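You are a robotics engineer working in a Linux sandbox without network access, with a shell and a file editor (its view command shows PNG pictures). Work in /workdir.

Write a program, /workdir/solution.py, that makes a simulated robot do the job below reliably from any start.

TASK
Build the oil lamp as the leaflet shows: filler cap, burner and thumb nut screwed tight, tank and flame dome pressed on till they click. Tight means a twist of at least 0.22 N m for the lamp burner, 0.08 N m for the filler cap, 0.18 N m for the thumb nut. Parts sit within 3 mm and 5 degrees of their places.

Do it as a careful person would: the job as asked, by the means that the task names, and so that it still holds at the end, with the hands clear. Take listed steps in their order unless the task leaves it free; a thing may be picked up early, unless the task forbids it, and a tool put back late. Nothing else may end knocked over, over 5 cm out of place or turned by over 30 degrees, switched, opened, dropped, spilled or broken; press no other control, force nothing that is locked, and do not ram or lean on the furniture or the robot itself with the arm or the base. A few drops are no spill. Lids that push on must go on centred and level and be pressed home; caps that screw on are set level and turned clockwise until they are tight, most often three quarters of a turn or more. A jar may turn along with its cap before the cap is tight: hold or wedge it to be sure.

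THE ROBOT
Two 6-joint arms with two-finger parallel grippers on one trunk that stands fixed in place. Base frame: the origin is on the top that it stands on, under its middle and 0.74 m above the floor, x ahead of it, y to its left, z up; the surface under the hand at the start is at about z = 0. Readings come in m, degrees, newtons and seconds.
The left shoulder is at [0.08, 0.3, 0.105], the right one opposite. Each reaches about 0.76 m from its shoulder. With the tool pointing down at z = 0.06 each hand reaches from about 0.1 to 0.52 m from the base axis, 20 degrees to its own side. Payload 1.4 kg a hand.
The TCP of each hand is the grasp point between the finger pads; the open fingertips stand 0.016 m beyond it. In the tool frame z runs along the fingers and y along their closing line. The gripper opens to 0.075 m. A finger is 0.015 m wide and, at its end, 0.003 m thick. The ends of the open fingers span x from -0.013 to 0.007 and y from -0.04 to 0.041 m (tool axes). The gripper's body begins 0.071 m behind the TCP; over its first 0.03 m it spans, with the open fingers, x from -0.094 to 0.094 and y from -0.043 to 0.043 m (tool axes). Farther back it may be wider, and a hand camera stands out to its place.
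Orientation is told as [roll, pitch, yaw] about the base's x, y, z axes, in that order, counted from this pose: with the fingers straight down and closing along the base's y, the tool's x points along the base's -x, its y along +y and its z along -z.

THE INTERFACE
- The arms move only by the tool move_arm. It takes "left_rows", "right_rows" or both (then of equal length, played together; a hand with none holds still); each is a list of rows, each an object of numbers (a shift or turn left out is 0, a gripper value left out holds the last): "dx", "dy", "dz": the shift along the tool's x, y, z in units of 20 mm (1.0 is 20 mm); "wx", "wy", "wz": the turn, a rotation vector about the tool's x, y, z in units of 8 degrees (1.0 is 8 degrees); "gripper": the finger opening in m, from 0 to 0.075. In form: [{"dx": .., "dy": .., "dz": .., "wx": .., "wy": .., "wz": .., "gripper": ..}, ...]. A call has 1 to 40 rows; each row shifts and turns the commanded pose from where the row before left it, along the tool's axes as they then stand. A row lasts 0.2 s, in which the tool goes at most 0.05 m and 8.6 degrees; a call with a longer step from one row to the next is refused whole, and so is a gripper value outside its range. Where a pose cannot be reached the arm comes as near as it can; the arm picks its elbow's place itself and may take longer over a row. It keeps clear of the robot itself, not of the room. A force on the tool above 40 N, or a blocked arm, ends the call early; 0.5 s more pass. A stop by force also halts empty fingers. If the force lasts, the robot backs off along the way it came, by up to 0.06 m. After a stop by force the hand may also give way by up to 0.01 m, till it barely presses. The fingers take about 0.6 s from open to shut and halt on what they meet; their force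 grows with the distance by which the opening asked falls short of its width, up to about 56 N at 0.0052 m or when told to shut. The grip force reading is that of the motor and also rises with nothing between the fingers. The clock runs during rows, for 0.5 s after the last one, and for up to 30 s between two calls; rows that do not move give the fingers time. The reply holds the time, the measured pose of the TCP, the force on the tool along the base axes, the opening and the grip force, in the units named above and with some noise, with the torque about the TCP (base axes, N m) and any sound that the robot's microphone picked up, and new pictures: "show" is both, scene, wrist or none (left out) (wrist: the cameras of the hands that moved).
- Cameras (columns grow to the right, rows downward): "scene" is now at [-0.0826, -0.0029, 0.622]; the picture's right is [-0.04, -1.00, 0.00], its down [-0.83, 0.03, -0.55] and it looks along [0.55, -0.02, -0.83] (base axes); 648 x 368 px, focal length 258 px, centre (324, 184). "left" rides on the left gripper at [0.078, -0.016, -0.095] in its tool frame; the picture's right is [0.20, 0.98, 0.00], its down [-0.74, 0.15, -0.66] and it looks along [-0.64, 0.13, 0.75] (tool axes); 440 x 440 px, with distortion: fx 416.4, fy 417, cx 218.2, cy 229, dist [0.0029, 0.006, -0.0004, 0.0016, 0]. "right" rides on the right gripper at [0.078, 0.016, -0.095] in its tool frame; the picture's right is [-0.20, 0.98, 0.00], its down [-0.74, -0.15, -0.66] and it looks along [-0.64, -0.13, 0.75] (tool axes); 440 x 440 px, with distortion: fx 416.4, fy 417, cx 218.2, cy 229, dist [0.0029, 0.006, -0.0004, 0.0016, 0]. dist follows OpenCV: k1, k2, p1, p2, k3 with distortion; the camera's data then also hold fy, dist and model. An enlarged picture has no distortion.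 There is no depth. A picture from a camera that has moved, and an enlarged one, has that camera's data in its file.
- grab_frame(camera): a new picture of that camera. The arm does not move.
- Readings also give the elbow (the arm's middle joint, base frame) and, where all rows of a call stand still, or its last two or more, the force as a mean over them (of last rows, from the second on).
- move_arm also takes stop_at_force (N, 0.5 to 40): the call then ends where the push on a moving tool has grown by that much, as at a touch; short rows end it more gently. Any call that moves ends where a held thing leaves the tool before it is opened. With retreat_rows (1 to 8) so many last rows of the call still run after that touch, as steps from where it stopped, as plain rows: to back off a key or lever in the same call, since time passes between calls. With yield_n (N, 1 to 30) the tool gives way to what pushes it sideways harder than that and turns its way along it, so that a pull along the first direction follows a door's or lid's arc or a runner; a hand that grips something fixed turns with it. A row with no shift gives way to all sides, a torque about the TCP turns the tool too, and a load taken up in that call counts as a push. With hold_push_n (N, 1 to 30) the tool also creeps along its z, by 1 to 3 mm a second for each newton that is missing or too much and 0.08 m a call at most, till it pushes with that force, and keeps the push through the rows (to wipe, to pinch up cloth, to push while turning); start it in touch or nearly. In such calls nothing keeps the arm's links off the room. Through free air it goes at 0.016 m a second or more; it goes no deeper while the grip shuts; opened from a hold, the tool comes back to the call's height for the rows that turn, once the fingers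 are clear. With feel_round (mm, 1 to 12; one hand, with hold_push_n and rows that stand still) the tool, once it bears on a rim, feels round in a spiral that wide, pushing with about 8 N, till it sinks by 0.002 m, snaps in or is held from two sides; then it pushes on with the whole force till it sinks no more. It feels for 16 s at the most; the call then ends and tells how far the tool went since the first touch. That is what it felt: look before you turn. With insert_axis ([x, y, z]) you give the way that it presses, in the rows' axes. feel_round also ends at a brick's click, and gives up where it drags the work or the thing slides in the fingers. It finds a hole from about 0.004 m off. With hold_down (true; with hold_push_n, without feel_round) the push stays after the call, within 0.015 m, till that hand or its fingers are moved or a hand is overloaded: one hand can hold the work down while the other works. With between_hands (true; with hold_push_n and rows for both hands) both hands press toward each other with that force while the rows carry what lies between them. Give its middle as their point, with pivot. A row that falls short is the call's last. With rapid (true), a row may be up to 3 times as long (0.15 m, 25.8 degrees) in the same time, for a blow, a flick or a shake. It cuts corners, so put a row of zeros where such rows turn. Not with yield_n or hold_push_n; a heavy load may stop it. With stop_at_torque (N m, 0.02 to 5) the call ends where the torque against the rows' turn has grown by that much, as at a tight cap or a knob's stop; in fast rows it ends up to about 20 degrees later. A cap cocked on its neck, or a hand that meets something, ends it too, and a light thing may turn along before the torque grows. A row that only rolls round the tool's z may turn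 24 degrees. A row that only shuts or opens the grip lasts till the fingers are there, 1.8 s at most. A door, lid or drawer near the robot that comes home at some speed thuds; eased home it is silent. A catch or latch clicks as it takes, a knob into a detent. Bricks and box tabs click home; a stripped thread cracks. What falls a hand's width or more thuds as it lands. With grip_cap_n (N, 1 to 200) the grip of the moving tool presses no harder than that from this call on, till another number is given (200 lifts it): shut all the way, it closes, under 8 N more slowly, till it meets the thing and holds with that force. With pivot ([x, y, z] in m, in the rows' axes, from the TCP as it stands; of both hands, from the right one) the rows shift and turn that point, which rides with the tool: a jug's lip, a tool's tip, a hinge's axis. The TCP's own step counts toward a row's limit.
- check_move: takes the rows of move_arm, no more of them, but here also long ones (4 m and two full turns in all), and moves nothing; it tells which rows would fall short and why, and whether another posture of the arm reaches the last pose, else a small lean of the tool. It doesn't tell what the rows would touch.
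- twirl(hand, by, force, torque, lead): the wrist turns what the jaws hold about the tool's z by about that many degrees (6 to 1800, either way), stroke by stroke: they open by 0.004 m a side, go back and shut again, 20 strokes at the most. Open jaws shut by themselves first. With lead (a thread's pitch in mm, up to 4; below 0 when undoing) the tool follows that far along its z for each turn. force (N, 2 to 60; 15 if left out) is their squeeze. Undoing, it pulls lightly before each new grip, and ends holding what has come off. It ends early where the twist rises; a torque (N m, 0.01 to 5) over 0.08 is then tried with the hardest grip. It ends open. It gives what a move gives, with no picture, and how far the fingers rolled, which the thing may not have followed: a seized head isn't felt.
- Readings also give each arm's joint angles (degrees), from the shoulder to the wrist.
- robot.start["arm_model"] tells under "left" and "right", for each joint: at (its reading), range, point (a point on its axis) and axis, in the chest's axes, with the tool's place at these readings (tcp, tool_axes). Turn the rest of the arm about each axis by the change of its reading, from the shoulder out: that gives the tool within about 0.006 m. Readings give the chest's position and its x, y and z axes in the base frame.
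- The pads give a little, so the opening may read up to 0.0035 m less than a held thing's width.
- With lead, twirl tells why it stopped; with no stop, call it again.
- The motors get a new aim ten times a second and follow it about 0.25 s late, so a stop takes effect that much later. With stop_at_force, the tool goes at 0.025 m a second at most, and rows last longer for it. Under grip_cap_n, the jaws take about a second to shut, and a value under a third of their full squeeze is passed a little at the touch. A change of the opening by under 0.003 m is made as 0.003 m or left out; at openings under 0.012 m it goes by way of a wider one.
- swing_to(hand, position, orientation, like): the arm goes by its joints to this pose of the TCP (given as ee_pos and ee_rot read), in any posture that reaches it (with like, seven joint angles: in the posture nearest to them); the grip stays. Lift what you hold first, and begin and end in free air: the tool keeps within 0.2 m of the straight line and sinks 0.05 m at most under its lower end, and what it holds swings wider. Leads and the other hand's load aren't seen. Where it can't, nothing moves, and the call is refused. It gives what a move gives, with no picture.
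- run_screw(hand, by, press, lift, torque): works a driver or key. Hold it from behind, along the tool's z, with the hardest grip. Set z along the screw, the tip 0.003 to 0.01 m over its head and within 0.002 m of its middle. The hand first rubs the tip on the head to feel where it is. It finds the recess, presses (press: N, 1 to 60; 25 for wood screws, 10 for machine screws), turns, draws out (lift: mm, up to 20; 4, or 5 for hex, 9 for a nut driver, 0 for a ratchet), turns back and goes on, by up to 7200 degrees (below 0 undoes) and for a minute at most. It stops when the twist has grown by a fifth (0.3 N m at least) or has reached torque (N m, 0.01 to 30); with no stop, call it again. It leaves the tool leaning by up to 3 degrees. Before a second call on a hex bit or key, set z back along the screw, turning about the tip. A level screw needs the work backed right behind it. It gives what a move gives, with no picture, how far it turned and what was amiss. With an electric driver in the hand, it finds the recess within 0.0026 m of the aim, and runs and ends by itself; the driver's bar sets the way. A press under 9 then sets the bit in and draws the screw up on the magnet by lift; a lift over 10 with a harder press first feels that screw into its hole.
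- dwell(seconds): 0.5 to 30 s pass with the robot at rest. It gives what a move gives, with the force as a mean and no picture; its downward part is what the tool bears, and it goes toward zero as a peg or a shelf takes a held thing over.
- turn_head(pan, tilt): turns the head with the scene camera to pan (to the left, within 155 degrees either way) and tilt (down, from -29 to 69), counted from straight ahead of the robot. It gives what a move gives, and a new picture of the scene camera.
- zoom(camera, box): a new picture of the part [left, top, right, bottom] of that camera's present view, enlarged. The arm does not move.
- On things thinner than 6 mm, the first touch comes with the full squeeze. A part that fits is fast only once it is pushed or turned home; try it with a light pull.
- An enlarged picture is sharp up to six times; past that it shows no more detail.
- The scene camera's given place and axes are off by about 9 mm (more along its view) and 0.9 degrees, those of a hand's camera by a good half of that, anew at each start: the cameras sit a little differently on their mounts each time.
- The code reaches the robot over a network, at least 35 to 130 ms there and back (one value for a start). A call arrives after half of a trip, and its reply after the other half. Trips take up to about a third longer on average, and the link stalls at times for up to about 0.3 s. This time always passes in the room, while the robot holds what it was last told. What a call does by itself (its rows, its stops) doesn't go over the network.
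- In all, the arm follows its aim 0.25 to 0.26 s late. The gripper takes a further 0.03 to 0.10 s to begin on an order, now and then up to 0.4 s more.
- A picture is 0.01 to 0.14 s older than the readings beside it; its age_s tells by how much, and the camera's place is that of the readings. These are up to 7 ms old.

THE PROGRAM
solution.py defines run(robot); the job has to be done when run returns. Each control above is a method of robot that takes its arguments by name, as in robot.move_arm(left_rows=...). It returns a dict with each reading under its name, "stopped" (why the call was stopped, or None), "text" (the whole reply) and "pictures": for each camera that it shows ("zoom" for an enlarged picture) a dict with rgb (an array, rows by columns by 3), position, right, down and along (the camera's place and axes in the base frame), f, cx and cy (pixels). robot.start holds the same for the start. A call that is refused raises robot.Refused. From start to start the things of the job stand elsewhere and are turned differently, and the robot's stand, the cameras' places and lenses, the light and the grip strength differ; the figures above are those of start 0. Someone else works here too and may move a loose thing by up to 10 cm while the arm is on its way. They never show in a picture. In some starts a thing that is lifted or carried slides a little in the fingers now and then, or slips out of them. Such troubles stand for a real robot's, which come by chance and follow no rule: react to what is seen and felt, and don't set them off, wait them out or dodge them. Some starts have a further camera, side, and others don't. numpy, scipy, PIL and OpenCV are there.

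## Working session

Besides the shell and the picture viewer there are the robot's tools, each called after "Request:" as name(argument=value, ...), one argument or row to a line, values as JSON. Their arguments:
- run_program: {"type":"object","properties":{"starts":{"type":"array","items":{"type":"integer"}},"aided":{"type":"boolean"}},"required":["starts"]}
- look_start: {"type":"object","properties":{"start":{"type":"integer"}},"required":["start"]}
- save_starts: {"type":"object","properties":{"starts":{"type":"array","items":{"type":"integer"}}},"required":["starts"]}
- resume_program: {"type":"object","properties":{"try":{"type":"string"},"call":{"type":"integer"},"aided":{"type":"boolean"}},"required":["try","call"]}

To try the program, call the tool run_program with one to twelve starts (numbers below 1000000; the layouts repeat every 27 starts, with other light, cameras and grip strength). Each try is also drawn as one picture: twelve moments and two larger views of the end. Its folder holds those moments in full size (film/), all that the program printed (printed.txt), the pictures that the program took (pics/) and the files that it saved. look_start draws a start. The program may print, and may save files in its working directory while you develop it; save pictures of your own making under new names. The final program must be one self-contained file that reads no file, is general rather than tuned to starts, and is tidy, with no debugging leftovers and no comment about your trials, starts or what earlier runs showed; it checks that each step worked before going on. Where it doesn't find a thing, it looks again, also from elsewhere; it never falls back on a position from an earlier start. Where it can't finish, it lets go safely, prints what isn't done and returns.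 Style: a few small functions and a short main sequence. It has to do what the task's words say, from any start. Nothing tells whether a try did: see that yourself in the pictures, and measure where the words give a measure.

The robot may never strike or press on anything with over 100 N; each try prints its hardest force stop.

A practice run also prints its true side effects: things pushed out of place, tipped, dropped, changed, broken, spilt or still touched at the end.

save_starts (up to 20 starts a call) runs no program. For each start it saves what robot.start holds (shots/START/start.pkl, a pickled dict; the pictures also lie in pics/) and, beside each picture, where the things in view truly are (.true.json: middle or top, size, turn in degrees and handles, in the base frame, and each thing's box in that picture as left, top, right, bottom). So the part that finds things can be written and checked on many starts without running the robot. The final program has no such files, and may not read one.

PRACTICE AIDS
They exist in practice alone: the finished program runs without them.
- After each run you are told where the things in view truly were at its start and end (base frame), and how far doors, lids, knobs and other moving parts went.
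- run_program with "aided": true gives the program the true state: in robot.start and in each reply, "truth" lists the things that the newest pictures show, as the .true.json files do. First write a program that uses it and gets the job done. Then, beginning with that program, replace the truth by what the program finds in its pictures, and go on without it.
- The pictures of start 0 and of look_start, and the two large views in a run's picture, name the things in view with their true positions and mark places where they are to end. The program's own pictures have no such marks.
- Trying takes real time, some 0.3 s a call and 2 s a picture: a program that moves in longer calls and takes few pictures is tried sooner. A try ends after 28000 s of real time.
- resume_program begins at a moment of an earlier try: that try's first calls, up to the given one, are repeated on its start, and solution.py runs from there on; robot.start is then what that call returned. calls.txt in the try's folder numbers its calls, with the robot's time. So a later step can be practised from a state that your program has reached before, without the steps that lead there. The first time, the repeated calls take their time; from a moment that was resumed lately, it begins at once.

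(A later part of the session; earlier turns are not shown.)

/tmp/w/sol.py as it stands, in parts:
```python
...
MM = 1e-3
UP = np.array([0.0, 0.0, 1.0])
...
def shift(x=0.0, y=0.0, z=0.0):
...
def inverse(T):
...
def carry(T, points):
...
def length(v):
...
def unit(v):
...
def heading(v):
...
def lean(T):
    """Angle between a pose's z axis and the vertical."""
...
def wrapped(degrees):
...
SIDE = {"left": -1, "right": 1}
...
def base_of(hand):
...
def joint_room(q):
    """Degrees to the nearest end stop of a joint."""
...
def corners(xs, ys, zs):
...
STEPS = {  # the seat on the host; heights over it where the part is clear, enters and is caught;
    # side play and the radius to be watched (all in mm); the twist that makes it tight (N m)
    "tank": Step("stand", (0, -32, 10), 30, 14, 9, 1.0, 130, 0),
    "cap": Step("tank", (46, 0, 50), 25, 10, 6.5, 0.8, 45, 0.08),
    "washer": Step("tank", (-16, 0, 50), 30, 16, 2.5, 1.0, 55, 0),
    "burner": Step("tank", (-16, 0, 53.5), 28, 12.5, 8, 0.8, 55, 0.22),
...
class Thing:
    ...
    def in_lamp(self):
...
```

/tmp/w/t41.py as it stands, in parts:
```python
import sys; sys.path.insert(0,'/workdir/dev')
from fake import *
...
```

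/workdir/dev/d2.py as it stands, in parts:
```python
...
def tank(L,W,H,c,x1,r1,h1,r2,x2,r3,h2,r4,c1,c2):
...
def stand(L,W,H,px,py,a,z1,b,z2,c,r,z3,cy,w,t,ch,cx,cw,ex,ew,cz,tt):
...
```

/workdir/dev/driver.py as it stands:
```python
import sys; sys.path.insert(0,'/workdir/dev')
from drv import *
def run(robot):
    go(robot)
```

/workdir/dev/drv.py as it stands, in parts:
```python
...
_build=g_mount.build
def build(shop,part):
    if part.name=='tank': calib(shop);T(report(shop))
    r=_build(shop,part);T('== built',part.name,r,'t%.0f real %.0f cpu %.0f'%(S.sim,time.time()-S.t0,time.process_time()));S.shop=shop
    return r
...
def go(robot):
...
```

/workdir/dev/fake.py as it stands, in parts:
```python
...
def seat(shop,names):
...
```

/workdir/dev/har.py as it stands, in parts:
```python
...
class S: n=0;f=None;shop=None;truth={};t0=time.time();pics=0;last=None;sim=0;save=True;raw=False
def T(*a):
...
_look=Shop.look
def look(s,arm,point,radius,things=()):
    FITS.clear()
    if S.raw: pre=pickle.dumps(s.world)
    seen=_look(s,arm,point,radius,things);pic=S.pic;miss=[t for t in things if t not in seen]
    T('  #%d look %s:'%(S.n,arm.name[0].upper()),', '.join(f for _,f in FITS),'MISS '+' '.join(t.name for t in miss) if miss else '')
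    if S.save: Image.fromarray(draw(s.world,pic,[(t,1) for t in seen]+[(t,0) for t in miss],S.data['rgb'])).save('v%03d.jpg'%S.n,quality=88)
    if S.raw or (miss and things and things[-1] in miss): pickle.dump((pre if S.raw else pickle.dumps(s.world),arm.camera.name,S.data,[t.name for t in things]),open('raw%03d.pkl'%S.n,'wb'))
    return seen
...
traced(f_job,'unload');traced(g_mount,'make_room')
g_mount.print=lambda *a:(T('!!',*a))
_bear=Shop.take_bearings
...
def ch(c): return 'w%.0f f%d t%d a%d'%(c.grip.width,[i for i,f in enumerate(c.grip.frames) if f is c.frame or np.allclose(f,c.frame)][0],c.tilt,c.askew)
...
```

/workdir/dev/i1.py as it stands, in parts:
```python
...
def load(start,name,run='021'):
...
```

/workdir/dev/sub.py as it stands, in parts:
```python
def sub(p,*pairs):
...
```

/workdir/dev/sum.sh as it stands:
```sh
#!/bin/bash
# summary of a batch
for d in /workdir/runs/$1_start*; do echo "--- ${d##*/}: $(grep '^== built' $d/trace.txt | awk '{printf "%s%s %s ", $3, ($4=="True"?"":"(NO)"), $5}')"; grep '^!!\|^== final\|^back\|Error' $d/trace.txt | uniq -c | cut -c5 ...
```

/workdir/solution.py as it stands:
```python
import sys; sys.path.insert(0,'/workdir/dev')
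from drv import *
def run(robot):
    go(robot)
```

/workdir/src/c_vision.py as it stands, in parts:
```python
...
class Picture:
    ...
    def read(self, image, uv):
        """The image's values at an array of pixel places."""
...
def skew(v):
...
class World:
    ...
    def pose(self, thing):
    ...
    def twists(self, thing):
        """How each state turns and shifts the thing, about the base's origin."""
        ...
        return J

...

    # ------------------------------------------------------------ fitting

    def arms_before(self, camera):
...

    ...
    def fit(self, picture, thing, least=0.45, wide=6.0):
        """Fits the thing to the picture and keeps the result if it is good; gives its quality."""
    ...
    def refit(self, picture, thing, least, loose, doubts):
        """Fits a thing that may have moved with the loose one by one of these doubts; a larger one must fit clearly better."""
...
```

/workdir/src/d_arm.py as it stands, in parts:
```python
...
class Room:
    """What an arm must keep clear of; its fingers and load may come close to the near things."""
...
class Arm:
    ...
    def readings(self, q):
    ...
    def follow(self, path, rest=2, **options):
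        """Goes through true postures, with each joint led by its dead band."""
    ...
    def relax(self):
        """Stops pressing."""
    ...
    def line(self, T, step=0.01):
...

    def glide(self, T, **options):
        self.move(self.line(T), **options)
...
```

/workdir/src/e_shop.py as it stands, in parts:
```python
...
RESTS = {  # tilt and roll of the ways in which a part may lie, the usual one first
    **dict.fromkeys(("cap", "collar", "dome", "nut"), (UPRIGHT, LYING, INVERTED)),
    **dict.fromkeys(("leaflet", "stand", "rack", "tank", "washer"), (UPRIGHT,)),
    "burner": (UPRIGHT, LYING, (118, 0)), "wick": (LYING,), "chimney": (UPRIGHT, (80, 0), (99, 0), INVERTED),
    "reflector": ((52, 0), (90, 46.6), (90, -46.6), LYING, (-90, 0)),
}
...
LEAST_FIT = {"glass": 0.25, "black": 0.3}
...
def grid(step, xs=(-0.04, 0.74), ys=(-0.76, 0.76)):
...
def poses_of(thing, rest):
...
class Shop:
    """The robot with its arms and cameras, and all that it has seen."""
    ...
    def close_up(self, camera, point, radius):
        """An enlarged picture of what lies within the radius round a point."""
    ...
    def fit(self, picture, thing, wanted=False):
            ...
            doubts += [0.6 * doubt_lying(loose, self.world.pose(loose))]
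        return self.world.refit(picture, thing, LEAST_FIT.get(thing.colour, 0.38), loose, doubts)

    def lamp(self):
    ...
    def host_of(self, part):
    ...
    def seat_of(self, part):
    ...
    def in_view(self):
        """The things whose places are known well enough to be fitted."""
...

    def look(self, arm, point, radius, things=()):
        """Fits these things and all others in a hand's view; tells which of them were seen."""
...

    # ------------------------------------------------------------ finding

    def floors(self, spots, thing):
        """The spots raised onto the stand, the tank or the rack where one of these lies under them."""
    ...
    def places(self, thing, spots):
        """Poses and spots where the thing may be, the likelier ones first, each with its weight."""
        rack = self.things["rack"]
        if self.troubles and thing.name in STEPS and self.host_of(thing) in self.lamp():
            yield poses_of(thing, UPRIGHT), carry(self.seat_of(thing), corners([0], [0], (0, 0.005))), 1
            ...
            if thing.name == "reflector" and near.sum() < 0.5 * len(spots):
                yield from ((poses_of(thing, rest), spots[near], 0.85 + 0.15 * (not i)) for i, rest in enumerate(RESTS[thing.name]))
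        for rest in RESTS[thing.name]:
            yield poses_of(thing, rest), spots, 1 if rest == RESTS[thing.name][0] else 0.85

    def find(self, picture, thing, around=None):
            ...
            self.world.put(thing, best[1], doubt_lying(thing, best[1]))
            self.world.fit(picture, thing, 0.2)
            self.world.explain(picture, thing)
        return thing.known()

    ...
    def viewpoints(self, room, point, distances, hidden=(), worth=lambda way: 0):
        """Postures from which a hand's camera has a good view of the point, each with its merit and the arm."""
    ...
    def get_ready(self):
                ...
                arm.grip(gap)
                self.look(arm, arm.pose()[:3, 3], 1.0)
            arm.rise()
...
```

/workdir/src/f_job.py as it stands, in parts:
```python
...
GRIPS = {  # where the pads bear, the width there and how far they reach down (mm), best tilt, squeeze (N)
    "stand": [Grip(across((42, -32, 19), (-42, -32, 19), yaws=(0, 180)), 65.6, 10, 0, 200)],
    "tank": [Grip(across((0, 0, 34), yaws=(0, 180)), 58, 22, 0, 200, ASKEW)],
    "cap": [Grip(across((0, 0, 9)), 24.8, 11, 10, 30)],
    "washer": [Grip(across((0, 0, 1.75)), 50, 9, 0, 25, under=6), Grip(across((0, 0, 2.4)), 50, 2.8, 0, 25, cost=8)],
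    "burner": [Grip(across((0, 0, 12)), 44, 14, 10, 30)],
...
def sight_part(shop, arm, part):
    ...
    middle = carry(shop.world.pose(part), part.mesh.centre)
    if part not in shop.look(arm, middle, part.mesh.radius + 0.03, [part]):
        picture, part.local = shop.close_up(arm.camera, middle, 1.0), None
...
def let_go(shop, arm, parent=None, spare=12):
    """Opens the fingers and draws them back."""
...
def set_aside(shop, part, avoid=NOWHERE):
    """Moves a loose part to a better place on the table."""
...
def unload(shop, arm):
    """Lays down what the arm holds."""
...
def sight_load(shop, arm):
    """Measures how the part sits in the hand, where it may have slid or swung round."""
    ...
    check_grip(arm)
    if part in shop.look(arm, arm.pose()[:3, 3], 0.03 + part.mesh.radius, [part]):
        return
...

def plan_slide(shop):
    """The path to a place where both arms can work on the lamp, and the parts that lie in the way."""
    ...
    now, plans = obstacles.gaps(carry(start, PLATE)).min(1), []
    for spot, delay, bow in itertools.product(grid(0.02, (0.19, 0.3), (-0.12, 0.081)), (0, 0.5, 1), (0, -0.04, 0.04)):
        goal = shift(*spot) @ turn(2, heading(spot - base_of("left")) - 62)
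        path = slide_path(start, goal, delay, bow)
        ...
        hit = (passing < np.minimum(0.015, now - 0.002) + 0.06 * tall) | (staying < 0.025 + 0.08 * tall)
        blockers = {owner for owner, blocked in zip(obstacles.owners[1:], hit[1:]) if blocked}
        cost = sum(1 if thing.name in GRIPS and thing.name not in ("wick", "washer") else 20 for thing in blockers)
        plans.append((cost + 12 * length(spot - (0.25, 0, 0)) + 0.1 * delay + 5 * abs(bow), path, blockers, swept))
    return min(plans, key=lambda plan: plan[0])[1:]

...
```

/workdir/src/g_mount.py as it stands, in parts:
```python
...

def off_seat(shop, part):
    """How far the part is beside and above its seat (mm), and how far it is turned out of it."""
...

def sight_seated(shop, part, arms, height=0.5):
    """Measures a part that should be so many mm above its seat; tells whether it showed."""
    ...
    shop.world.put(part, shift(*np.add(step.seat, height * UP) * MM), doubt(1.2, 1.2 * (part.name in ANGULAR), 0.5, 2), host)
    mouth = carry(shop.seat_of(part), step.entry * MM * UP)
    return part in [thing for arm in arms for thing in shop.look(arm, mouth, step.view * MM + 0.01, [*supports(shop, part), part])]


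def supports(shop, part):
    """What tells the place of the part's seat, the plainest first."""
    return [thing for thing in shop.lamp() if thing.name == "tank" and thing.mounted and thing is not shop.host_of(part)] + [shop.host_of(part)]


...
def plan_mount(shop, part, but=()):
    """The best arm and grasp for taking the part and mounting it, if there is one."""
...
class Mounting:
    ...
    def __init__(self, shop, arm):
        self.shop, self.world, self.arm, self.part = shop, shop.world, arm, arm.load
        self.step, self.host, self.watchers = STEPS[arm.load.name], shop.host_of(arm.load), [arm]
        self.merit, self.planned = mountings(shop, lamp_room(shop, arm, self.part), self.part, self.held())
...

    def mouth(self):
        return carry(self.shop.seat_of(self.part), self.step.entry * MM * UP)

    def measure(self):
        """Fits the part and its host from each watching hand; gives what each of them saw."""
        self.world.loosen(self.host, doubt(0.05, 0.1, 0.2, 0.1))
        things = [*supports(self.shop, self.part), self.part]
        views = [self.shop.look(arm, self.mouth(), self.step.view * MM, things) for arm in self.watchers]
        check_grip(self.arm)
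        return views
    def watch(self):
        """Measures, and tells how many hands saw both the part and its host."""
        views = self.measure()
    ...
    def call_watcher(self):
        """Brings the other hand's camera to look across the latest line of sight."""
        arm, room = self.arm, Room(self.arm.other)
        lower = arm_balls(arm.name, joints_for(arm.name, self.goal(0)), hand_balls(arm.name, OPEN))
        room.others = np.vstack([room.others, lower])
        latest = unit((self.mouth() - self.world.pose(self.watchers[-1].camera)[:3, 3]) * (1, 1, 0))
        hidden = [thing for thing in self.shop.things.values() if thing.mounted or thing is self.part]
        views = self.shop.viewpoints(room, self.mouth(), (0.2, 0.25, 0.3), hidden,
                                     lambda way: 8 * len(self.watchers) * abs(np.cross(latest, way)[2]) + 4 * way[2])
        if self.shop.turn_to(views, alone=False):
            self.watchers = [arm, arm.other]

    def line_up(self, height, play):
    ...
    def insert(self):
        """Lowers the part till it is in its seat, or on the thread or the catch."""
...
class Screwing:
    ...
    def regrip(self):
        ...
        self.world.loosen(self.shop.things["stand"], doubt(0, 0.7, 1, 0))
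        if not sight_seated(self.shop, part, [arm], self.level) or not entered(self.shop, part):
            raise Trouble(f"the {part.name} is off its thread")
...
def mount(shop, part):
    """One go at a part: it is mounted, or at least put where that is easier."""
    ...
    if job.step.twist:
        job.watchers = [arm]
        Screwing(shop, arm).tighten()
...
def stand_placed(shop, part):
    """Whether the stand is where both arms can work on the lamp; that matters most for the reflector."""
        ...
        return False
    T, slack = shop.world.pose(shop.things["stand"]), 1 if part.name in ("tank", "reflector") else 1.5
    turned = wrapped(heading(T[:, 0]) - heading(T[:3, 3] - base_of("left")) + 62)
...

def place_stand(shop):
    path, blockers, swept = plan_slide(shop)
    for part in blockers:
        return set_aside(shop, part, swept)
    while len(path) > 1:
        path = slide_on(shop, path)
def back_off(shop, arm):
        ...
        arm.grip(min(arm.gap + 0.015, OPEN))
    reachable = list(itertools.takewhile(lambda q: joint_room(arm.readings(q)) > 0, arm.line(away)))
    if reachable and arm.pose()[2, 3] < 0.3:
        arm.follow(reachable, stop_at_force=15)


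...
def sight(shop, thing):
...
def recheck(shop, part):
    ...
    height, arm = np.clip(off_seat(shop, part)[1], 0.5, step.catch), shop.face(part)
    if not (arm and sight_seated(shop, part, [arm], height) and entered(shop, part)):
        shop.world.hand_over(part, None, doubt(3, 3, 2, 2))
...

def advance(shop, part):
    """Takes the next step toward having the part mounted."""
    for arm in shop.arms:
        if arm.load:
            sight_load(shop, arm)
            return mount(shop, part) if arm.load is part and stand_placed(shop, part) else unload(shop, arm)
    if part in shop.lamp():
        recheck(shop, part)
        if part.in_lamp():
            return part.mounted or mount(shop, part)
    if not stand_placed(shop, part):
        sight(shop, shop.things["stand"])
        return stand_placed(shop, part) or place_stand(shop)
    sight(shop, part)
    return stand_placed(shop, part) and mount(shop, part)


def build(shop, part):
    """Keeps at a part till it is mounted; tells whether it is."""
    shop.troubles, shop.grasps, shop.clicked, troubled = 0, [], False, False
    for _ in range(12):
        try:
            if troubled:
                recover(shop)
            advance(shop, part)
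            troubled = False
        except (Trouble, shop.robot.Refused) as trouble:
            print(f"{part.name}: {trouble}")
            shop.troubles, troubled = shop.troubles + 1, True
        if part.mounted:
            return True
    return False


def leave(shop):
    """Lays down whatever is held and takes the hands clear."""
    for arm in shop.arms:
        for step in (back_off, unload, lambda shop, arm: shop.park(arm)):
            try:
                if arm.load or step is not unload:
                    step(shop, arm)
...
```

```bash
cd /workdir; cp -r src bak/src_027p5; cat > /tmp/w/p6.py <<'E'
import sys; sys.path.insert(0,'/workdir/dev')
from sub import sub
sub('c_vision.py',
('''    # ------------------------------------------------------------ fitting
''','''    def ground(self, thing, point, height):
        """Takes it that a point of the thing lies at this height, unless its height is already sure."""
        H = np.c_[-skew(point), np.eye(3)][2] @ self.twists(thing)
        variance, noise = H @ self.P @ H, (0.7 * MM) ** 2
        if variance > noise:
            gain = self.P @ H / (variance + noise)
            self.x, self.P = self.x + gain * (height - point[2]), self.P - np.outer(gain, H @ self.P)

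    # ------------------------------------------------------------ fitting
'''))
sub('e_shop.py',
('''        return self.world.refit(picture, thing, LEAST_FIT.get(thing.colour, 0.38), loose, doubts)
''','''        quality = self.world.refit(picture, thing, LEAST_FIT.get(thing.colour, 0.38), loose, doubts)
        if quality and thing.parent is None:
            self.ground(thing)
        return quality

    def ground(self, thing):
        """A loose thing neither sinks into what it lies on nor hovers over it."""
        points = carry(self.world.pose(thing), thing.mesh.points)
        lowest = points[points[:, 2].argmin()]
        levels = self.floors(lowest * (1, 1, 0) + 0.006 * corners((-1, 1), (-1, 1), [0]), thing)[:, 2]
        if np.ptp(levels) < MM and -0.012 < lowest[2] - levels[0] < 0.005 * (thing.name != "reflector"):
            self.world.ground(thing, lowest, levels[0])
'''),
(('    def look(self, arm, point','    # ------------------------------------------------------------ finding'),
'''    def look(self, camera, point, radius, things=()):
        """Fits these things and all others in a camera's view; tells which of them were seen."""
        picture, fingers = self.close_up(camera, point, radius), [arm.fingers for arm in self.arms if arm.camera is camera]
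        order = [*fingers, *things, *(thing for thing in self.in_view() if thing not in things)]
        return [thing for thing in order if self.fit(picture, thing, thing in things)]

'''),
('''            self.world.fit(picture, thing, 0.2)
            self.world.explain''','''            self.world.fit(picture, thing, 0.2)
            self.ground(thing)
            self.world.explain'''),
('self.look(arm, arm.pose()','self.look(arm.camera, arm.pose()'),
('''                yield from ((poses_of(thing, rest), spots[near], 0.85 + 0.15 * (not i)) for i, rest in enumerate(RESTS[thing.name]))
        for rest in RESTS[thing.name]:
            yield poses_of(thing, rest), spots, 1 if rest == RESTS[thing.name][0] else 0.85
''','''                areas.insert(0, spots[near])
        for area, rest in itertools.product(areas, RESTS[thing.name]):
            yield poses_of(thing, rest), area, 1 if rest == RESTS[thing.name][0] else 0.85
'''),
('''        rack = self.things["rack"]
        if self.troubles''','''        rack, areas = self.things["rack"], [spots]
        if self.troubles'''))
sub('f_job.py',
('shop.look(arm, middle,','shop.look(arm.camera, middle,'),
('shop.look(arm, arm.pose()','shop.look(arm.camera, arm.pose()'),
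('''def plan_slide(shop):''','''def misplacement(spot):
    """How far a spot lies outside those where the lamp leaves each arm room to work and to watch the other."""
    left, right = (length((spot - base_of(name))[:2]) for name in SIDE)
    return max(0.32 - left, 0.3 - right, abs(spot[0] - 0.25) - 0.05, abs(spot[1] + 0.02) - 0.09)


def plan_slide(shop):'''),
('''    for spot, delay, bow in itertools.product(grid(0.02, (0.19, 0.3), (-0.12, 0.081)), (0, 0.5, 1), (0, -0.04, 0.04)):
''','''    spots = [spot for spot in grid(0.02, (0.19, 0.3), (-0.12, 0.1)) if misplacement(spot) < 0]
    for spot, delay, bow in itertools.product(spots, (0, 0.5, 1), (0, -0.04, 0.04)):
'''),
('12 * length(spot - (0.25, 0, 0))','14 * length(spot - (0.26, 0, 0))'))
sub('g_mount.py',
('def sight_seated(shop, part, arms, height=0.5):','def sight_seated(shop, part, cameras, height=0.5):'),
('''    mouth = carry(shop.seat_of(part), step.entry * MM * UP)
    return part in [thing for arm in arms for thing in shop.look(arm, mouth, step.view * MM + 0.01, [*supports(shop, part), part])]
''','''    return any([part in shop.look(camera, mouth_of(shop, part), step.view * MM + 0.01, [*supports(shop, part), part])
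                for camera in cameras])
'''),
('''def off_seat(shop, part):''','''def mouth_of(shop, part):
    """Where the part enters on the way to its seat."""
    return carry(shop.seat_of(part), STEPS[part.name].entry * MM * UP)


def off_seat(shop, part):'''),
('''    return [thing for thing in shop.lamp() if thing.name == "tank" and thing.mounted and thing is not shop.host_of(part)] + [shop.host_of(part)]
''','''    tank, host = shop.things["tank"], shop.host_of(part)
    return [tank, host] if tank.mounted and tank is not host else [host]
'''),
('shop.host_of(arm.load), [arm]','shop.host_of(arm.load), [arm.camera]'),
('''    def mouth(self):
        return carry(self.shop.seat_of(self.part), self.step.entry * MM * UP)

''',''),
('from each watching hand;','from each watching camera;'),
('''        things = [*supports(self.shop, self.part), self.part]
        views = [self.shop.look(arm, self.mouth(), self.step.view * MM, things) for arm in self.watchers]
''','''        things, mouth = [*supports(self.shop, self.part), self.part], mouth_of(self.shop, self.part)
        views = [self.shop.look(camera, mouth, self.step.view * MM, things) for camera in self.watchers]
'''),
('how many hands saw','how many cameras saw'),
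('''to look across the latest line of sight."""
        arm, room = self.arm, Room(self.arm.other)
''','''to look across the latest line of sight; if it can't come, the head helps."""
        arm, room, mouth = self.arm, Room(self.arm.other), mouth_of(self.shop, self.part)
'''),
('unit((self.mouth() - self.world.pose(self.watchers[-1].camera)[:3, 3])','unit((mouth - self.world.pose(self.watchers[-1])[:3, 3])'),
('viewpoints(room, self.mouth(),','viewpoints(room, mouth,'),
('''            self.watchers = [arm, arm.other]
''','''            self.watchers = [arm.camera, arm.other.camera]
        elif self.shop.head not in self.watchers:
            self.watchers.append(self.shop.head)
'''),
('sight_seated(self.shop, part, [arm], self.level)','sight_seated(self.shop, part, [arm.camera], self.level)'),
('job.watchers = [arm]','job.watchers = [arm.camera]'),
('sight_seated(shop, part, [arm], height)','sight_seated(shop, part, [arm.camera], height)'),
(('''    T, slack = shop.world.pose(shop.things["stand"]), 1 if''','def place_stand'),
'''    T, strict = shop.world.pose(shop.things["stand"]), part.name in ("tank", "reflector")
    turned = abs(wrapped(heading(T[:, 0]) - heading(T[:3, 3] - base_of("left")) + 62))
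    return misplacement(T[:3, 3]) < (0.02 if strict else 0.05) and turned < (15 if strict else 23)


'''),
(('def advance(shop, part):',None),
'''def advance(shop, part):
    """Takes the next step toward having the part mounted."""
    holder = next((arm for arm in shop.arms if arm.load), None)
    if holder:
        sight_load(shop, holder)
        if holder.load is not part or not stand_placed(shop, part):
            return unload(shop, holder)
    elif part in shop.lamp():
        recheck(shop, part)
        if part.mounted or not part.in_lamp():
            return
    elif not stand_placed(shop, part):
        sight(shop, shop.things["stand"])
        return place_stand(shop, part)
    else:
        sight(shop, part)
    if part.in_lamp() or stand_placed(shop, part):
        mount(shop, part)


def attempt(shop, task, *arguments):
    """Carries out a task, and tells whether it went without trouble."""
    try:
        task(*arguments)
    except (Trouble, shop.robot.Refused) as trouble:
        print(trouble)
        shop.troubles += 1
        return False
    return True


def build(shop, part):
    """Keeps at a part till it is mounted; tells whether it is."""
    shop.troubles, shop.grasps, shop.clicked, smooth = 0, [], False, True
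    for _ in range(20):
        smooth = (smooth or attempt(shop, recover, shop)) and attempt(shop, advance, shop, part)
        if part.mounted:
            return True
    return False


def lower_load(shop, arm):
    """Lowers the load where it is till it touches something, and lets go."""
    lowest = carry(shop.world.pose(arm.load), arm.load.mesh.points)[:, 2].min()
    arm.follow(arm.within_reach(shift(z=-lowest - 0.003) @ arm.pose()), stop_at_force=8)
    arm.relax()
    let_go(shop, arm)


def leave(shop):
    """Lays down whatever is held and takes the hands clear."""
    for arm in shop.arms:
        attempt(shop, back_off, shop, arm)
        for release in (unload, unload, lower_load):
            if arm.load:
                attempt(shop, release, shop, arm)
        attempt(shop, shop.park, arm)


def run(robot):
    shop = Shop(robot)
    attempt(shop, shop.get_ready)
    for name in STEPS:
        if not build(shop, shop.things[name]):
            break
    leave(shop)
    undone = [name for name in STEPS if not shop.things[name].mounted]
    print("not done: " + ", ".join(undone) if undone else "the lamp is built")
'''),
('''def place_stand(shop):
    path, blockers, swept = plan_slide(shop)
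    for part in blockers:
        return set_aside(shop, part, swept)
''','''def place_stand(shop, part):
    """Moves a part that is in the way of the stand or, once none is, the stand."""
    if stand_placed(shop, part):
        return
    path, blockers, swept = plan_slide(shop)
    if blockers:
        return set_aside(shop, blockers[0], swept)
'''),
('''    reachable = list(itertools.takewhile(lambda q: joint_room(arm.readings(q)) > 0, arm.line(away)))
    if reachable and arm.pose()[2, 3] < 0.3:
        arm.follow(reachable, stop_at_force=15)
''','''    if arm.pose()[2, 3] < 0.3:
        arm.follow(arm.within_reach(away), stop_at_force=15)
'''))
sub('d_arm.py',
('''    def glide(self, T, **options):''','''    def within_reach(self, T):
        """As much of the straight way to a pose as the joints allow."""
        return list(itertools.takewhile(lambda q: joint_room(self.readings(q)) > 0, self.line(T)))

    def glide(self, T, **options):'''))
sub('f_job.py',
('''        blockers = {owner for owner, blocked in zip(obstacles.owners[1:], hit[1:]) if blocked}
        cost = sum(1 if thing.name in GRIPS and thing.name not in ("wick", "washer") else 20 for thing in blockers)
        plans.append((cost + 14 * length(spot - (0.26, 0, 0)) + 0.1 * delay + 5 * abs(bow), path, blockers, swept))
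''','''        blockers = dict.fromkeys(owner for owner, blocked in zip(obstacles.owners[1:], hit[1:]) if blocked)
        cost = sum(1 if thing.name in GRIPS and thing.name not in ("wick", "washer") else 20 for thing in blockers)
        cost += 14 * length(spot - (0.26, 0, 0)) + 0.1 * delay + 5 * abs(bow)
        plans.append((cost, path, [thing for thing in blockers if thing.name in GRIPS], swept))
'''))
E
python3 /tmp/w/p6.py && python3 - <<'E'
import re
s=open('/workdir/dev/har.py').read()
s=s.replace("def look(s,arm,point,radius,things=()):","def look(s,cam,point,radius,things=()):").replace("_look(s,arm,point","_look(s,cam,point").replace("look %s:'%(S.n,arm.name[0].upper())","look %s:'%(S.n,cam.name[0].upper())").replace("pickle.dumps(s.world),arm.camera.name,S.data","pickle.dumps(s.world),cam.name,S.data")
s=s.replace("g_mount.print=lambda *a:(T('!!',*a))","g_mount.print=lambda *a:(T('!!',getattr(S,'part',''),*a))")
open('/workdir/dev/har.py','w').write(s)
s=open('/workdir/dev/drv.py').read()
s=s.replace("def build(shop,part):\n","def build(shop,part):\n    S.part=part.name+':'\n")
open('/workdir/dev/drv.py','w').write(s)
E
python3 dev/build.py /tmp/w/sol.py && python3 dev/lint.py; cd /tmp/w; OMP_NUM_THREADS=1 python3 t41.py
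```

```text
unused {'run'}
unused methods []
2254 lines; long 3
0 from [389.  -5.] 94 to [290. -60.] ['chimney'] rack [405. 295.] -90
1 from [329. 144.] 79 to [250.   0.] ['cap'] rack [405. 395.] -90
2 from [365. -37.] 58 to [230. -40.] ['tank', 'dome'] rack [219. 141.] -45
3 from [357. 254.] -175 to [230.  20.] ['burner', 'collar'] rack [405. 495.] -90
4 from [396.  47.] 173 to [270.  20.] [] rack [405. 295.] -90
6 from [182. 107.] 34 to [270.   0.] ['collar'] rack [405. 395.] -90
7 from [366.  74.] -92 to [230.  20.] ['chimney'] rack [355. 345.] -90
8 from [178.  35.] -110 to [250.   0.] [] rack [405. 295.] -90
9 from [366. -75.] 99 to [250.   0.] ['dome'] rack [405. 195.] -90
10 from [370.  80.] 62 to [270.   0.] ['chimney'] rack [636. 276.] -135
11 from [303. -75.] 31 to [290. -20.] [] rack [405. 195.] -90
12 from [ 391. -162.] -144 to [210.   0.] ['burner', 'reflector'] rack [405.  95.] -90
```

```bash
cd /tmp/w; export OMP_NUM_THREADS=1; (timeout 500 python3 /workdir/dev/f3.py cap burner wick collar dome > o1.txt 2>&1) & (timeout 500 python3 /workdir/dev/f3.py nut chimney reflector > o2.txt 2>&1); wait; cat o1.txt o2.txt | cut -c1-250
```

```text
cap (90, 0) [450.  75.] lay [350. 152.] L15 r-0 l w25 f18 t-55 a0 (1s) MOUNT l w25 f2 t10 a0
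cap (90, 0) [350. -75.] lay [ 344. -129.] L90 r-15 r w25 f5 t115 a0 (1s) lay [ 344. -129.] L90 r-45 r w25 f3 t115 a0 (2s) lay [ 344. -129.] L90 r-45 r w25 f3 t115 a0 (2s) lay [ 344. -129.] L90 r-45 r w25 f3 t115 a0 (2s) LOOP
cap (180, 0) [125. 150.] lay [344. 153.] L105 r-29 l w25 f4 t145 a0 (2s) lay [344. 153.] L90 r-30 l w25 f4 t90 a0 (1s) lay [344. 153.] L90 r-30 l w25 f4 t90 a0 (1s) lay [344. 153.] L90 r-30 l w25 f4 t90 a0 (1s) LOOP
cap (180, 0) [100.   0.] lay [350. 157.] L105 r-14 l w25 f17 t-140 a0 (3s) MOUNT l w25 f4 t70 a0
burner (90, 0) [300. 200.] lay [330. 160.] L90 r-0 l w44 f6 t90 a0 (1s) lay [294. 150.] L15 r-4 r w44 f17 t-55 a0 (2s) MOUNT l w44 f0 t20 a0
burner (90, 0) [ 350. -150.] lay [330. 160.] L90 r15 l w44 f7 t110 a0 (1s) lay [294. 150.] L15 r-4 r w44 f17 t-55 a0 (2s) MOUNT l w44 f0 t20 a0
burner (118, 0) [ 325. -125.] lay [ 354. -393.] L90 r-15 r w44 f5 t115 a0 (2s) lay [ 354. -393.] L90 r-30 r w44 f4 t90 a0 (1s) lay [ 354. -393.] L90 r-30 r w44 f4 t90 a0 (1s) lay [ 354. -393.] L90 r-30 r w44 f4 t90 a0 (1s) LOOP
burner (118, 0) [475. 125.] lay [330. 160.] L90 r-0 l w44 f6 t80 a0 (2s) lay [294. 150.] L15 r-4 r w44 f17 t-55 a0 (2s) MOUNT l w44 f0 t20 a0
wick (90, 0) [ 275. -150.] NO TAKING
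wick (90, 0) [450.   0.] lay [305. 152.] L90 r-0 l w9 f6 t115 a0 (1s) MOUNT l w9 f4 t85 a0
collar (90, 0) [450. -75.] MOUNT l w58 f17 t-70 a0
collar (90, 0) [175. 225.] MOUNT l w58 f6 t70 a0
collar (180, 0) [125. 150.] lay [342. 154.] L105 r-29 l w58 f20 t145 a0 (2s) lay [376. 123.] L15 r-4 r w58 f17 t-55 a0 (2s) MOUNT l w58 f13 t15 a0
collar (180, 0) [225. 275.] lay [342. 154.] L105 r-0 l w58 f6 t145 a0 (2s) lay [376. 123.] L15 r-4 r w58 f17 t-55 a0 (2s) MOUNT l w58 f13 t15 a0
dome (90, 0) [ 100. -125.] lay [ 370. -300.] L15 r-0 r w36 f6 t50 a0 (1s) MOUNT r w36 f0 t20 a0
dome (90, 0) [150. 100.] lay [333. 159.] L90 r-0 l w36 f6 t110 a0 (1s) lay [333. 159.] L90 r-30 l w36 f4 t90 a0 (1s) lay [333. 159.] L90 r-30 l w36 f4 t90 a0 (1s) lay [333. 159.] L90 r-30 l w36 f4 t90 a0 (1s) LOOP
dome (180, 0) [200. 150.] lay [333. 159.] L105 r29 l w36 f16 t140 a0 (2s) lay [333. 159.] L90 r-30 l w36 f4 t90 a0 (1s) lay [333. 159.] L90 r-30 l w36 f4 t90 a0 (1s) lay [333. 159.] L90 r-30 l w36 f4 t90 a0 (1s) LOOP
dome (180, 0) [ 350. -200.] lay [ 381. -300.] L105 r0 r w36 f18 t140 a0 (2s) lay [ 355. -300.] L90 r-30 r w36 f4 t90 a0 (1s) lay [ 355. -300.] L90 r-30 r w36 f4 t90 a0 (1s) lay [ 355. -300.] L90 r-30 r w36 f4 t90 a0 (1s) LOOP
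nut (90, 0) [ 450. -250.] MOUNT r w26 f17 t-55 a0
nut (90, 0) [350. -75.] lay [ 344. -129.] L90 r-15 r w26 f5 t125 a0 (1s) MOUNT r w26 f3 t90 a0
nut (180, 0) [125.  75.] lay [344. 153.] L105 r-29 l w26 f4 t145 a0 (2s) MOUNT l w26 f4 t80 a0
nut (180, 0) [100. -50.] lay [ 368. -300.] L105 r69 r w26 f13 t145 a0 (4s) MOUNT r w26 f4 t80 a0
chimney (80, 0) [ 325. -175.] MOUNT r w40 f6 t85 a0
chimney (80, 0) [ 375. -250.] MOUNT r w40 f7 t60 a0
chimney (99, 0) [ 350. -200.] MOUNT r w40 f6 t95 a0
chimney (99, 0) [450. 175.] MOUNT l w40 f6 t75 a0
chimney (180, 0) [275. 300.] NO TAKING
chimney (180, 0) [ 450. -200.] NO TAKING
reflector (90, 46.6) [450. 125.] lay [408. 158.] L90 r-47 l w6 f15 t0 a0 (1s) lay [408. 158.] L90 r-47 l w6 f15 t0 a0 (1s) lay [408. 158.] L90 r-47 l w6 f15 t0 a0 (1s) lay [408. 158.] L90 r-47 l w6 f15 t0 a0 (1s) LOOP
reflector (90, 46.6) [ 250. -325.] lay [408. 158.] L90 r-47 l w6 f17 t-15 a0 (1s) lay [408. 158.] L90 r-47 l w6 f15 t0 a0 (1s) lay [408. 158.] L90 r-47 l w6 f15 t0 a0 (1s) lay [408. 158.] L90 r-47 l w6 f15 t0 a0 (1s) LOOP
reflector (90, -46.6) [225. 200.] lay [351. 163.] L52 r0 r w6 f3 t15 a20 (1s) MOUNT l w16 f0 t60 a0
reflector (90, -46.6) [ 275. -325.] lay [437. 145.] L52 r0 r w6 f4 t15 a-20 (1s) MOUNT l w16 f0 t65 a0
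reflector (90, 0) [200. 200.] MOUNT l w16 f0 t70 a0
reflector (90, 0) [225. 275.] MOUNT l w16 f0 t65 a0
reflector (-90, 0) [250. 275.] lay [221. 575.] L90 r0 l w16 f1 t70 a0 (3s) lay [221. 575.] L90 r0 l w16 f1 t60 a0 (2s) lay [221. 575.] L90 r0 l w16 f1 t60 a0 (2s) lay [221. 575.] L90 r0 l w16 f1 t60 a0 (2s) LOOP
reflector (-90, 0) [350. 150.] lay [375. 154.] L90 r0 l w16 f1 t90 a0 (2s) lay [375. 154.] L90 r0 l w16 f1 t60 a0 (3s) lay [375. 154.] L90 r0 l w16 f1 t60 a0 (2s) lay [375. 154.] L90 r0 l w16 f1 t60 a0 (2s) LOOP
```

```bash
cd /workdir; cp -r src bak/src_028; cp dev/driver.py solution.py; cd /tmp/w; cat > t43.py <<'E'
import sys; sys.path.insert(0,'/workdir/dev')
from har import *
import glob
f=sorted(glob.glob('/workdir/runs/027_start10/trouble*'))[1]
shop,tr=pickle.load(open(f,'rb'));part=shop.things['washer'];w=shop.world
class R: check_move=lambda **k:{'text':''}
shop.robot=R;shop.park=lambda *a:None
for a in shop.arms:a.grip=lambda *a:None
print(w.pose(part)[:3,3]*1e3,np.sqrt(np.diag(w.P)[part.slot])*1e3);shop.ground(part);print(w.pose(part)[:3,3]*1e3,(inverse(w.pose(shop.things['rack']))@w.pose(part))[:3,3]*1e3,lean(w.pose(part)))
a,c=plan_mount(shop,part);print(a and (a.name,ch(c)))
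E
OMP_NUM_THREADS=1 python3 t43.py
```

```text
[601.8 260.1   2. ] [21.6 19.4 97.9  4.8  1.9  4.3]
[594.9 257.7   8.1] [53.2 -2.3  8.6] 1.4240311325647599
('left', 'w50 f3 t30 a0')
```

Request:
run_program(
  starts=[14,15,16,17,18,19],
)

```text
start 14: the program ran to its end; ended at 2568 s after 1412 calls; force stops 0; side effects: none; picture: runs/028_start14/film.png
truly, at the start (base frame, m): lamp stand middle [0.383, 0.023, 0.106], turned -86.0 degrees; cork washer middle [0.405, 0.225, 0.02], turned -90.0 degrees; lamp wick middle [0.405, 0.295, 0.06], turned -90.0 degrees; chimney collar middle [0.441, -0.133, 0.01], turned 12.0 degrees; glass chimney middle [0.385, -0.386, 0.08], turned -74.0 degrees; tin reflector middle [0.514, 0.394, 0.016], turned -127.0 degrees; oil tank middle [0.186, 0.051, 0.033], turned -151.0 degrees; lamp burner middle [0.318, -0.154, 0.022], turned -57.0 degrees; flame dome middle [0.351, 0.155, 0.02], turned -105.0 degrees; filler cap middle [0.319, -0.305, 0.008], turned 28.0 degrees; thumb nut middle [0.5, -0.28, 0.007], turned -15.0 degrees; leaflet middle [0.652, -0.158, 0.133], turned -95.0 degrees
truly, at the end (base frame, m): lamp stand middle [0.256, 0.003, 0.106], turned -114.0 degrees; cork washer middle [0.232, 0.031, 0.062], turned -43.0 degrees; lamp wick middle [0.234, 0.03, 0.066], turned -177.0 degrees; chimney collar middle [0.234, 0.03, 0.092], turned 45.0 degrees; glass chimney middle [0.235, 0.03, 0.166], turned -68.0 degrees; tin reflector middle [0.304, -0.001, 0.147], turned -114.0 degrees; oil tank middle [0.227, 0.016, 0.043], turned -114.0 degrees; lamp burner middle [0.234, 0.031, 0.086], turned 32.0 degrees; flame dome middle [0.234, 0.031, 0.108], turned -70.0 degrees; filler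 cap middle [0.209, -0.026, 0.068], turned -4.0 degrees; thumb nut middle [0.318, -0.007, 0.207], turned 67.0 degrees

start 15: the program ran to its end; ended at 1992 s after 1060 calls; force stops 0; side effects: none; picture: runs/028_start15/film.png
truly, at the start (base frame, m): lamp stand middle [0.377, -0.019, 0.106], turned -169.0 degrees; cork washer middle [0.405, 0.175, 0.02], turned -90.0 degrees; lamp wick middle [0.405, 0.245, 0.06], turned -90.0 degrees; chimney collar middle [0.328, -0.436, 0.01], turned 144.0 degrees; glass chimney middle [0.203, -0.171, 0.08], turned -10.0 degrees; tin reflector middle [0.416, 0.387, 0.018], turned -90.0 degrees; oil tank middle [0.185, 0.055, 0.033], turned -24.0 degrees; lamp burner middle [0.247, -0.298, 0.022], turned 174.0 degrees; flame dome middle [0.399, -0.265, 0.02], turned 59.0 degrees; filler cap middle [0.233, -0.071, 0.008], turned -165.0 degrees; thumb nut middle [0.371, -0.177, 0.007], turned 98.0 degrees; leaflet middle [0.649, -0.16, 0.133], turned -87.0 degrees
truly, at the end (base frame, m): lamp stand middle [0.283, 0.051, 0.106], turned -118.0 degrees; cork washer middle [0.262, 0.08, 0.062], turned -42.0 degrees; lamp wick middle [0.264, 0.08, 0.066], turned -135.0 degrees; chimney collar middle [0.262, 0.079, 0.092], turned -151.0 degrees; glass chimney middle [0.203, -0.171, 0.08], turned -10.0 degrees; tin reflector middle [0.331, 0.043, 0.147], turned -118.0 degrees; oil tank middle [0.255, 0.065, 0.043], turned -118.0 degrees; lamp burner middle [0.263, 0.079, 0.086], turned -159.0 degrees; flame dome middle [0.263, 0.079, 0.108], turned 119.0 degrees; filler cap middle [0.233, 0.025, 0.068], turned -3.0 degrees; thumb nut middle [0.361, 0.065, 0.017], turned 72.0 degrees

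start 16: the program ran to its end; ended at 2795 s after 1861 calls; force stops 1, the hardest at 57 N; side effects: none; picture: runs/028_start16/film.png
truly, at the start (base frame, m): lamp stand middle [0.354, -0.036, 0.106], turned -175.0 degrees; cork washer middle [0.408, 0.236, 0.016], turned -91.0 degrees; lamp wick middle [0.405, 0.295, 0.06], turned -90.0 degrees; chimney collar middle [0.467, -0.431, 0.01], turned -70.0 degrees; glass chimney middle [0.353, -0.22, 0.08], turned 150.0 degrees; tin reflector middle [0.38, 0.432, 0.017], turned -51.0 degrees; oil tank middle [0.277, 0.163, 0.033], turned -104.0 degrees; lamp burner middle [0.166, 0.001, 0.022], turned 149.0 degrees; flame dome middle [0.267, -0.337, 0.02], turned 10.0 degrees; filler cap middle [0.072, -0.158, 0.008], turned 69.0 degrees; thumb nut middle [0.486, 0.019, 0.007], turned 59.0 degrees; leaflet middle [0.646, -0.211, 0.133], turned -88.0 degrees
truly, at the end (base frame, m): lamp stand middle [0.246, -0.016, 0.106], turned -130.0 degrees; cork washer middle [0.231, 0.016, 0.062], turned -89.0 degrees; lamp wick middle [0.232, 0.017, 0.066], turned -146.0 degrees; chimney collar middle [0.231, 0.017, 0.092], turned 10.0 degrees; glass chimney middle [0.231, 0.018, 0.166], turned -120.0 degrees; tin reflector middle [0.291, -0.034, 0.147], turned -130.0 degrees; oil tank middle [0.222, 0.004, 0.043], turned -130.0 degrees; lamp burner middle [0.232, 0.016, 0.086], turned -168.0 degrees; flame dome middle [0.232, 0.016, 0.108], turned 128.0 degrees; filler cap middle [0.192, -0.032, 0.068], turned 127.0 degrees; thumb nut middle [0.303, -0.043, 0.207], turned -5.0 degrees

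start 17: the program ran to its end; ended at 322 s after 75 calls; force stops 0; side effects: none; picture: runs/028_start17/film.png
truly, at the start (base frame, m): lamp stand middle [0.301, -0.205, 0.106], turned -24.0 degrees; cork washer middle [0.269, 0.021, 0.02], turned -45.0 degrees; lamp wick middle [0.219, 0.071, 0.06], turned -45.0 degrees; chimney collar middle [0.675, -0.389, 0.01], turned 116.0 degrees; glass chimney middle [0.781, -0.436, 0.08], turned 0.0 degrees; tin reflector middle [0.396, -0.011, 0.016], turned -167.0 degrees; oil tank middle [0.088, -0.096, 0.033], turned -113.0 degrees; lamp burner middle [0.5, -0.224, 0.022], turned 6.0 degrees; flame dome middle [0.239, -0.414, 0.02], turned 0.0 degrees; filler cap middle [0.435, -0.526, 0.008], turned 113.0 degrees; thumb nut middle [0.444, -0.27, 0.007], turned 131.0 degrees; leaflet middle [0.698, -0.044, 0.133], turned -46.0 degrees
truly, at the end (base frame, m): lamp stand middle [0.301, -0.205, 0.106], turned -24.0 degrees; cork washer middle [0.269, 0.021, 0.02], turned -45.0 degrees; lamp wick middle [0.219, 0.071, 0.06], turned -45.0 degrees; chimney collar middle [0.675, -0.389, 0.01], turned 116.0 degrees; glass chimney middle [0.781, -0.436, 0.08], turned 0.0 degrees; tin reflector middle [0.396, -0.011, 0.016], turned -167.0 degrees; oil tank middle [0.088, -0.096, 0.033], turned -113.0 degrees; lamp burner middle [0.5, -0.224, 0.022], turned 6.0 degrees; flame dome middle [0.239, -0.414, 0.02], turned 0.0 degrees; thumb nut middle [0.444, -0.27, 0.007], turned 131.0 degrees

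start 18: the program ran to its end; ended at 1722 s after 937 calls; force stops 0; side effects: none; picture: runs/028_start18/film.png
truly, at the start (base frame, m): lamp stand middle [0.354, -0.039, 0.106], turned -65.0 degrees; cork washer middle [0.406, 0.193, 0.01], turned -91.0 degrees; lamp wick middle [0.405, 0.245, 0.06], turned -90.0 degrees; chimney collar middle [0.305, -0.328, 0.01], turned -55.0 degrees; glass chimney middle [0.445, -0.456, 0.08], turned 169.0 degrees; tin reflector middle [0.388, 0.394, 0.018], turned 12.0 degrees; oil tank middle [0.248, 0.319, 0.033], turned -75.0 degrees; flame dome middle [0.489, -0.312, 0.02], turned -29.0 degrees; filler cap middle [0.386, -0.253, 0.008], turned 88.0 degrees; thumb nut middle [0.225, -0.182, 0.007], turned -66.0 degrees; leaflet middle [0.652, -0.268, 0.133], turned -85.0 degrees
truly, at the end (base frame, m): lamp stand middle [0.277, -0.029, 0.106], turned -110.0 degrees; cork washer middle [0.253, -0.003, 0.062], turned -115.0 degrees; lamp wick middle [0.253, -0.005, 0.066], turned -149.0 degrees; chimney collar middle [0.252, -0.004, 0.092], turned -39.0 degrees; glass chimney middle [0.251, -0.004, 0.166], turned -148.0 degrees; tin reflector middle [0.326, -0.03, 0.147], turned -110.0 degrees; oil tank middle [0.248, -0.019, 0.043], turned -110.0 degrees; lamp burner middle [0.253, -0.004, 0.086], turned 51.0 degrees; flame dome middle [0.253, -0.004, 0.108], turned 36.0 degrees; filler cap middle [0.232, -0.062, 0.068], turned -7.0 degrees; thumb nut middle [0.34, -0.035, 0.207], turned -136.0 degrees

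start 19: the program ran to its end; ended at 1905 s after 1028 calls; force stops 0; side effects: none; picture: runs/028_start19/film.png
truly, at the start (base frame, m): lamp stand middle [0.225, -0.005, 0.106], turned 164.0 degrees; cork washer middle [0.404, 0.239, 0.016], turned -93.0 degrees; lamp wick middle [0.405, 0.295, 0.06], turned -90.0 degrees; chimney collar middle [0.247, -0.343, 0.01], turned 66.0 degrees; glass chimney middle [0.428, -0.36, 0.08], turned -93.0 degrees; tin reflector middle [0.38, 0.384, 0.028], turned 176.0 degrees; oil tank middle [0.52, 0.169, 0.033], turned -76.0 degrees; lamp burner middle [0.375, -0.026, 0.022], turned 110.0 degrees; flame dome middle [0.466, -0.026, 0.02], turned 107.0 degrees; filler cap middle [0.152, -0.164, 0.008], turned -130.0 degrees; thumb nut middle [0.452, -0.146, 0.007], turned 134.0 degrees; leaflet middle [0.61, -0.153, 0.133], turned -88.0 degrees
truly, at the end (base frame, m): lamp stand middle [0.232, 0.015, 0.106], turned -130.0 degrees; cork washer middle [0.219, 0.048, 0.062], turned -174.0 degrees; lamp wick middle [0.22, 0.046, 0.066], turned 167.0 degrees; chimney collar middle [0.218, 0.047, 0.092], turned 90.0 degrees; glass chimney middle [0.218, 0.048, 0.166], turned -81.0 degrees; tin reflector middle [0.278, -0.003, 0.147], turned -130.0 degrees; oil tank middle [0.208, 0.035, 0.043], turned -130.0 degrees; lamp burner middle [0.219, 0.047, 0.086], turned 59.0 degrees; flame dome middle [0.219, 0.047, 0.108], turned 96.0 degrees; filler cap middle [0.179, 0.0, 0.068], turned -82.0 degrees; thumb nut middle [0.289, -0.012, 0.207], turned -153.0 degrees
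```

```bash
cd /workdir; bash dev/sum.sh 028 | cut -c1-200
```

```text
--- 028_start14: tank t484 cap t651 washer t728 burner t1056 wick t1129 collar t1348 dome t1412 reflector t1520 nut t1894 chimney t2539 
  1 !! tank: the left arm was stopped: stopped in row 18 (left hand): the held thing left the tool; the commanded pose is now the measured one
  1 !! tank: the stand is not where it was
  1 !! tank: the left hand has no proper grip
  3 !! burner: the left arm was stopped: out of reach
  1 !! collar: a pose is out of reach
  1 !! chimney: the right arm was stopped: stopped in row 5 (right hand): the force on the tool changed by as much as was asked; the commanded pose now lies on the row's line, as far along as the 
  2 !! chimney: the right arm was stopped: stopped in row 3 (right hand): the arm was blocked; the commanded pose is now the measured one
  1 !! chimney: a pose is out of reach
  1 !! chimney: the chimney is not where it was
  1 !! chimney: the right arm was stopped: stopped in row 3 (right hand): the arm was blocked; the commanded pose is now the measured one
  1 !! chimney: the lamp is built
  1 == final tank 0.7/0.5/0.5 cap 1.2/3.6/0.5 washer 1.3/0.3/0.2 burner 0.6/0.6/0.8 wick 0.9/-0.2/0.3 collar 0.8/0.2/0.1 dome 0.1/-0.1/0.0 reflector 1.1/0.8/1.5 nut 0.5/1.5/0.9 chimney 0.8/0.8/0.5
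--- 028_start15: tank t331 cap t541 washer t634 burner t860 wick t928 collar t1012 dome t1121 reflector t1218 nut(NO) t1969 
  1 !! nut: the nut is off its thread
  8 !! nut: no way to move the nut
  1 !! nut: the nut is not where it was
  9 !! nut: no way to move the nut
  1 !! nut: not done: nut, chimney
  1 == final tank 0.8/0.6/0.2 cap 0.1/0.7/0.2 washer 1.2/0.2/0.3 burner 0.1/0.3/0.3 wick 1.0/-0.1/0.5 collar 0.8/0.4/0.3 dome 0.3/0.1/0.5 reflector 1.1/0.3/1.1
--- 028_start16: tank t327 cap t1383 washer t1448 burner t1704 wick t1792 collar t1887 dome t1984 reflector t2270 nut t2650 chimney t2772 
  2 !! cap: the right arm was stopped: out of reach
  2 !! cap: no free way for the right arm
  1 !! cap: the cap is not where it was
  5 !! cap: the right arm was stopped: out of reach
  1 !! cap: a pose is out of reach
  1 !! reflector: the stand is not where it was
  1 !! reflector: the left arm was stopped: stopped in row 10 (left hand): the held thing left the tool; the commanded pose is now the measured one
  1 !! chimney: the lamp is built
  1 == final tank 0.8/0.3/0.1 cap 0.1/0.5/0.6 washer 1.1/0.2/0.2 burner 0.0/0.5/0.2 wick 0.9/-0.2/0.3 collar 1.8/0.2/0.2 dome 0.1/-0.2/0.2 reflector 0.7/0.4/1.0 nut 0.3/0.9/0.4 chimney 0.4/-0.2/0.
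--- 028_start17: 
  1 !! CRASH
  1 IndexError: index -1 is out of bounds for axis 0 with size 0
--- 028_start18: tank t256 cap t544 washer t611 burner t832 wick t902 collar t987 dome t1072 reflector t1176 nut t1552 chimney t1698 
  1 !! cap: the cap is not where it was
  1 !! chimney: the lamp is built
  1 == final tank 0.7/0.3/0.3 cap 0.1/0.6/0.5 washer 1.5/0.1/0.2 burner 0.2/0.6/0.3 wick 0.6/-0.1/0.2 collar 1.5/0.2/0.2 dome 0.2/0.0/0.7 reflector 0.9/0.5/1.4 nut 0.6/1.0/1.3 chimney 0.7/0.1/0.3
--- 028_start19: tank t239 cap t420 washer t530 burner t758 wick t844 collar t935 dome t1109 reflector t1289 nut t1680 chimney t1881 
  1 !! washer: the left hand has no proper grip
  1 !! chimney: the right arm was stopped: stopped in row 3 (right hand): the arm was blocked; the commanded pose is now the measured one
  1 !! chimney: the lamp is built
  1 == final tank 0.7/0.6/0.2 cap 0.1/0.6/0.2 washer 1.0/0.2/0.4 burner 0.2/0.5/0.4 wick 0.7/-0.2/0.2 collar 0.6/-0.0/0.3 dome 0.2/-0.3/0.5 reflector 1.2/-0.1/2.0 nut 0.4/0.5/1.2 chimney 0.9/0.1/1
```

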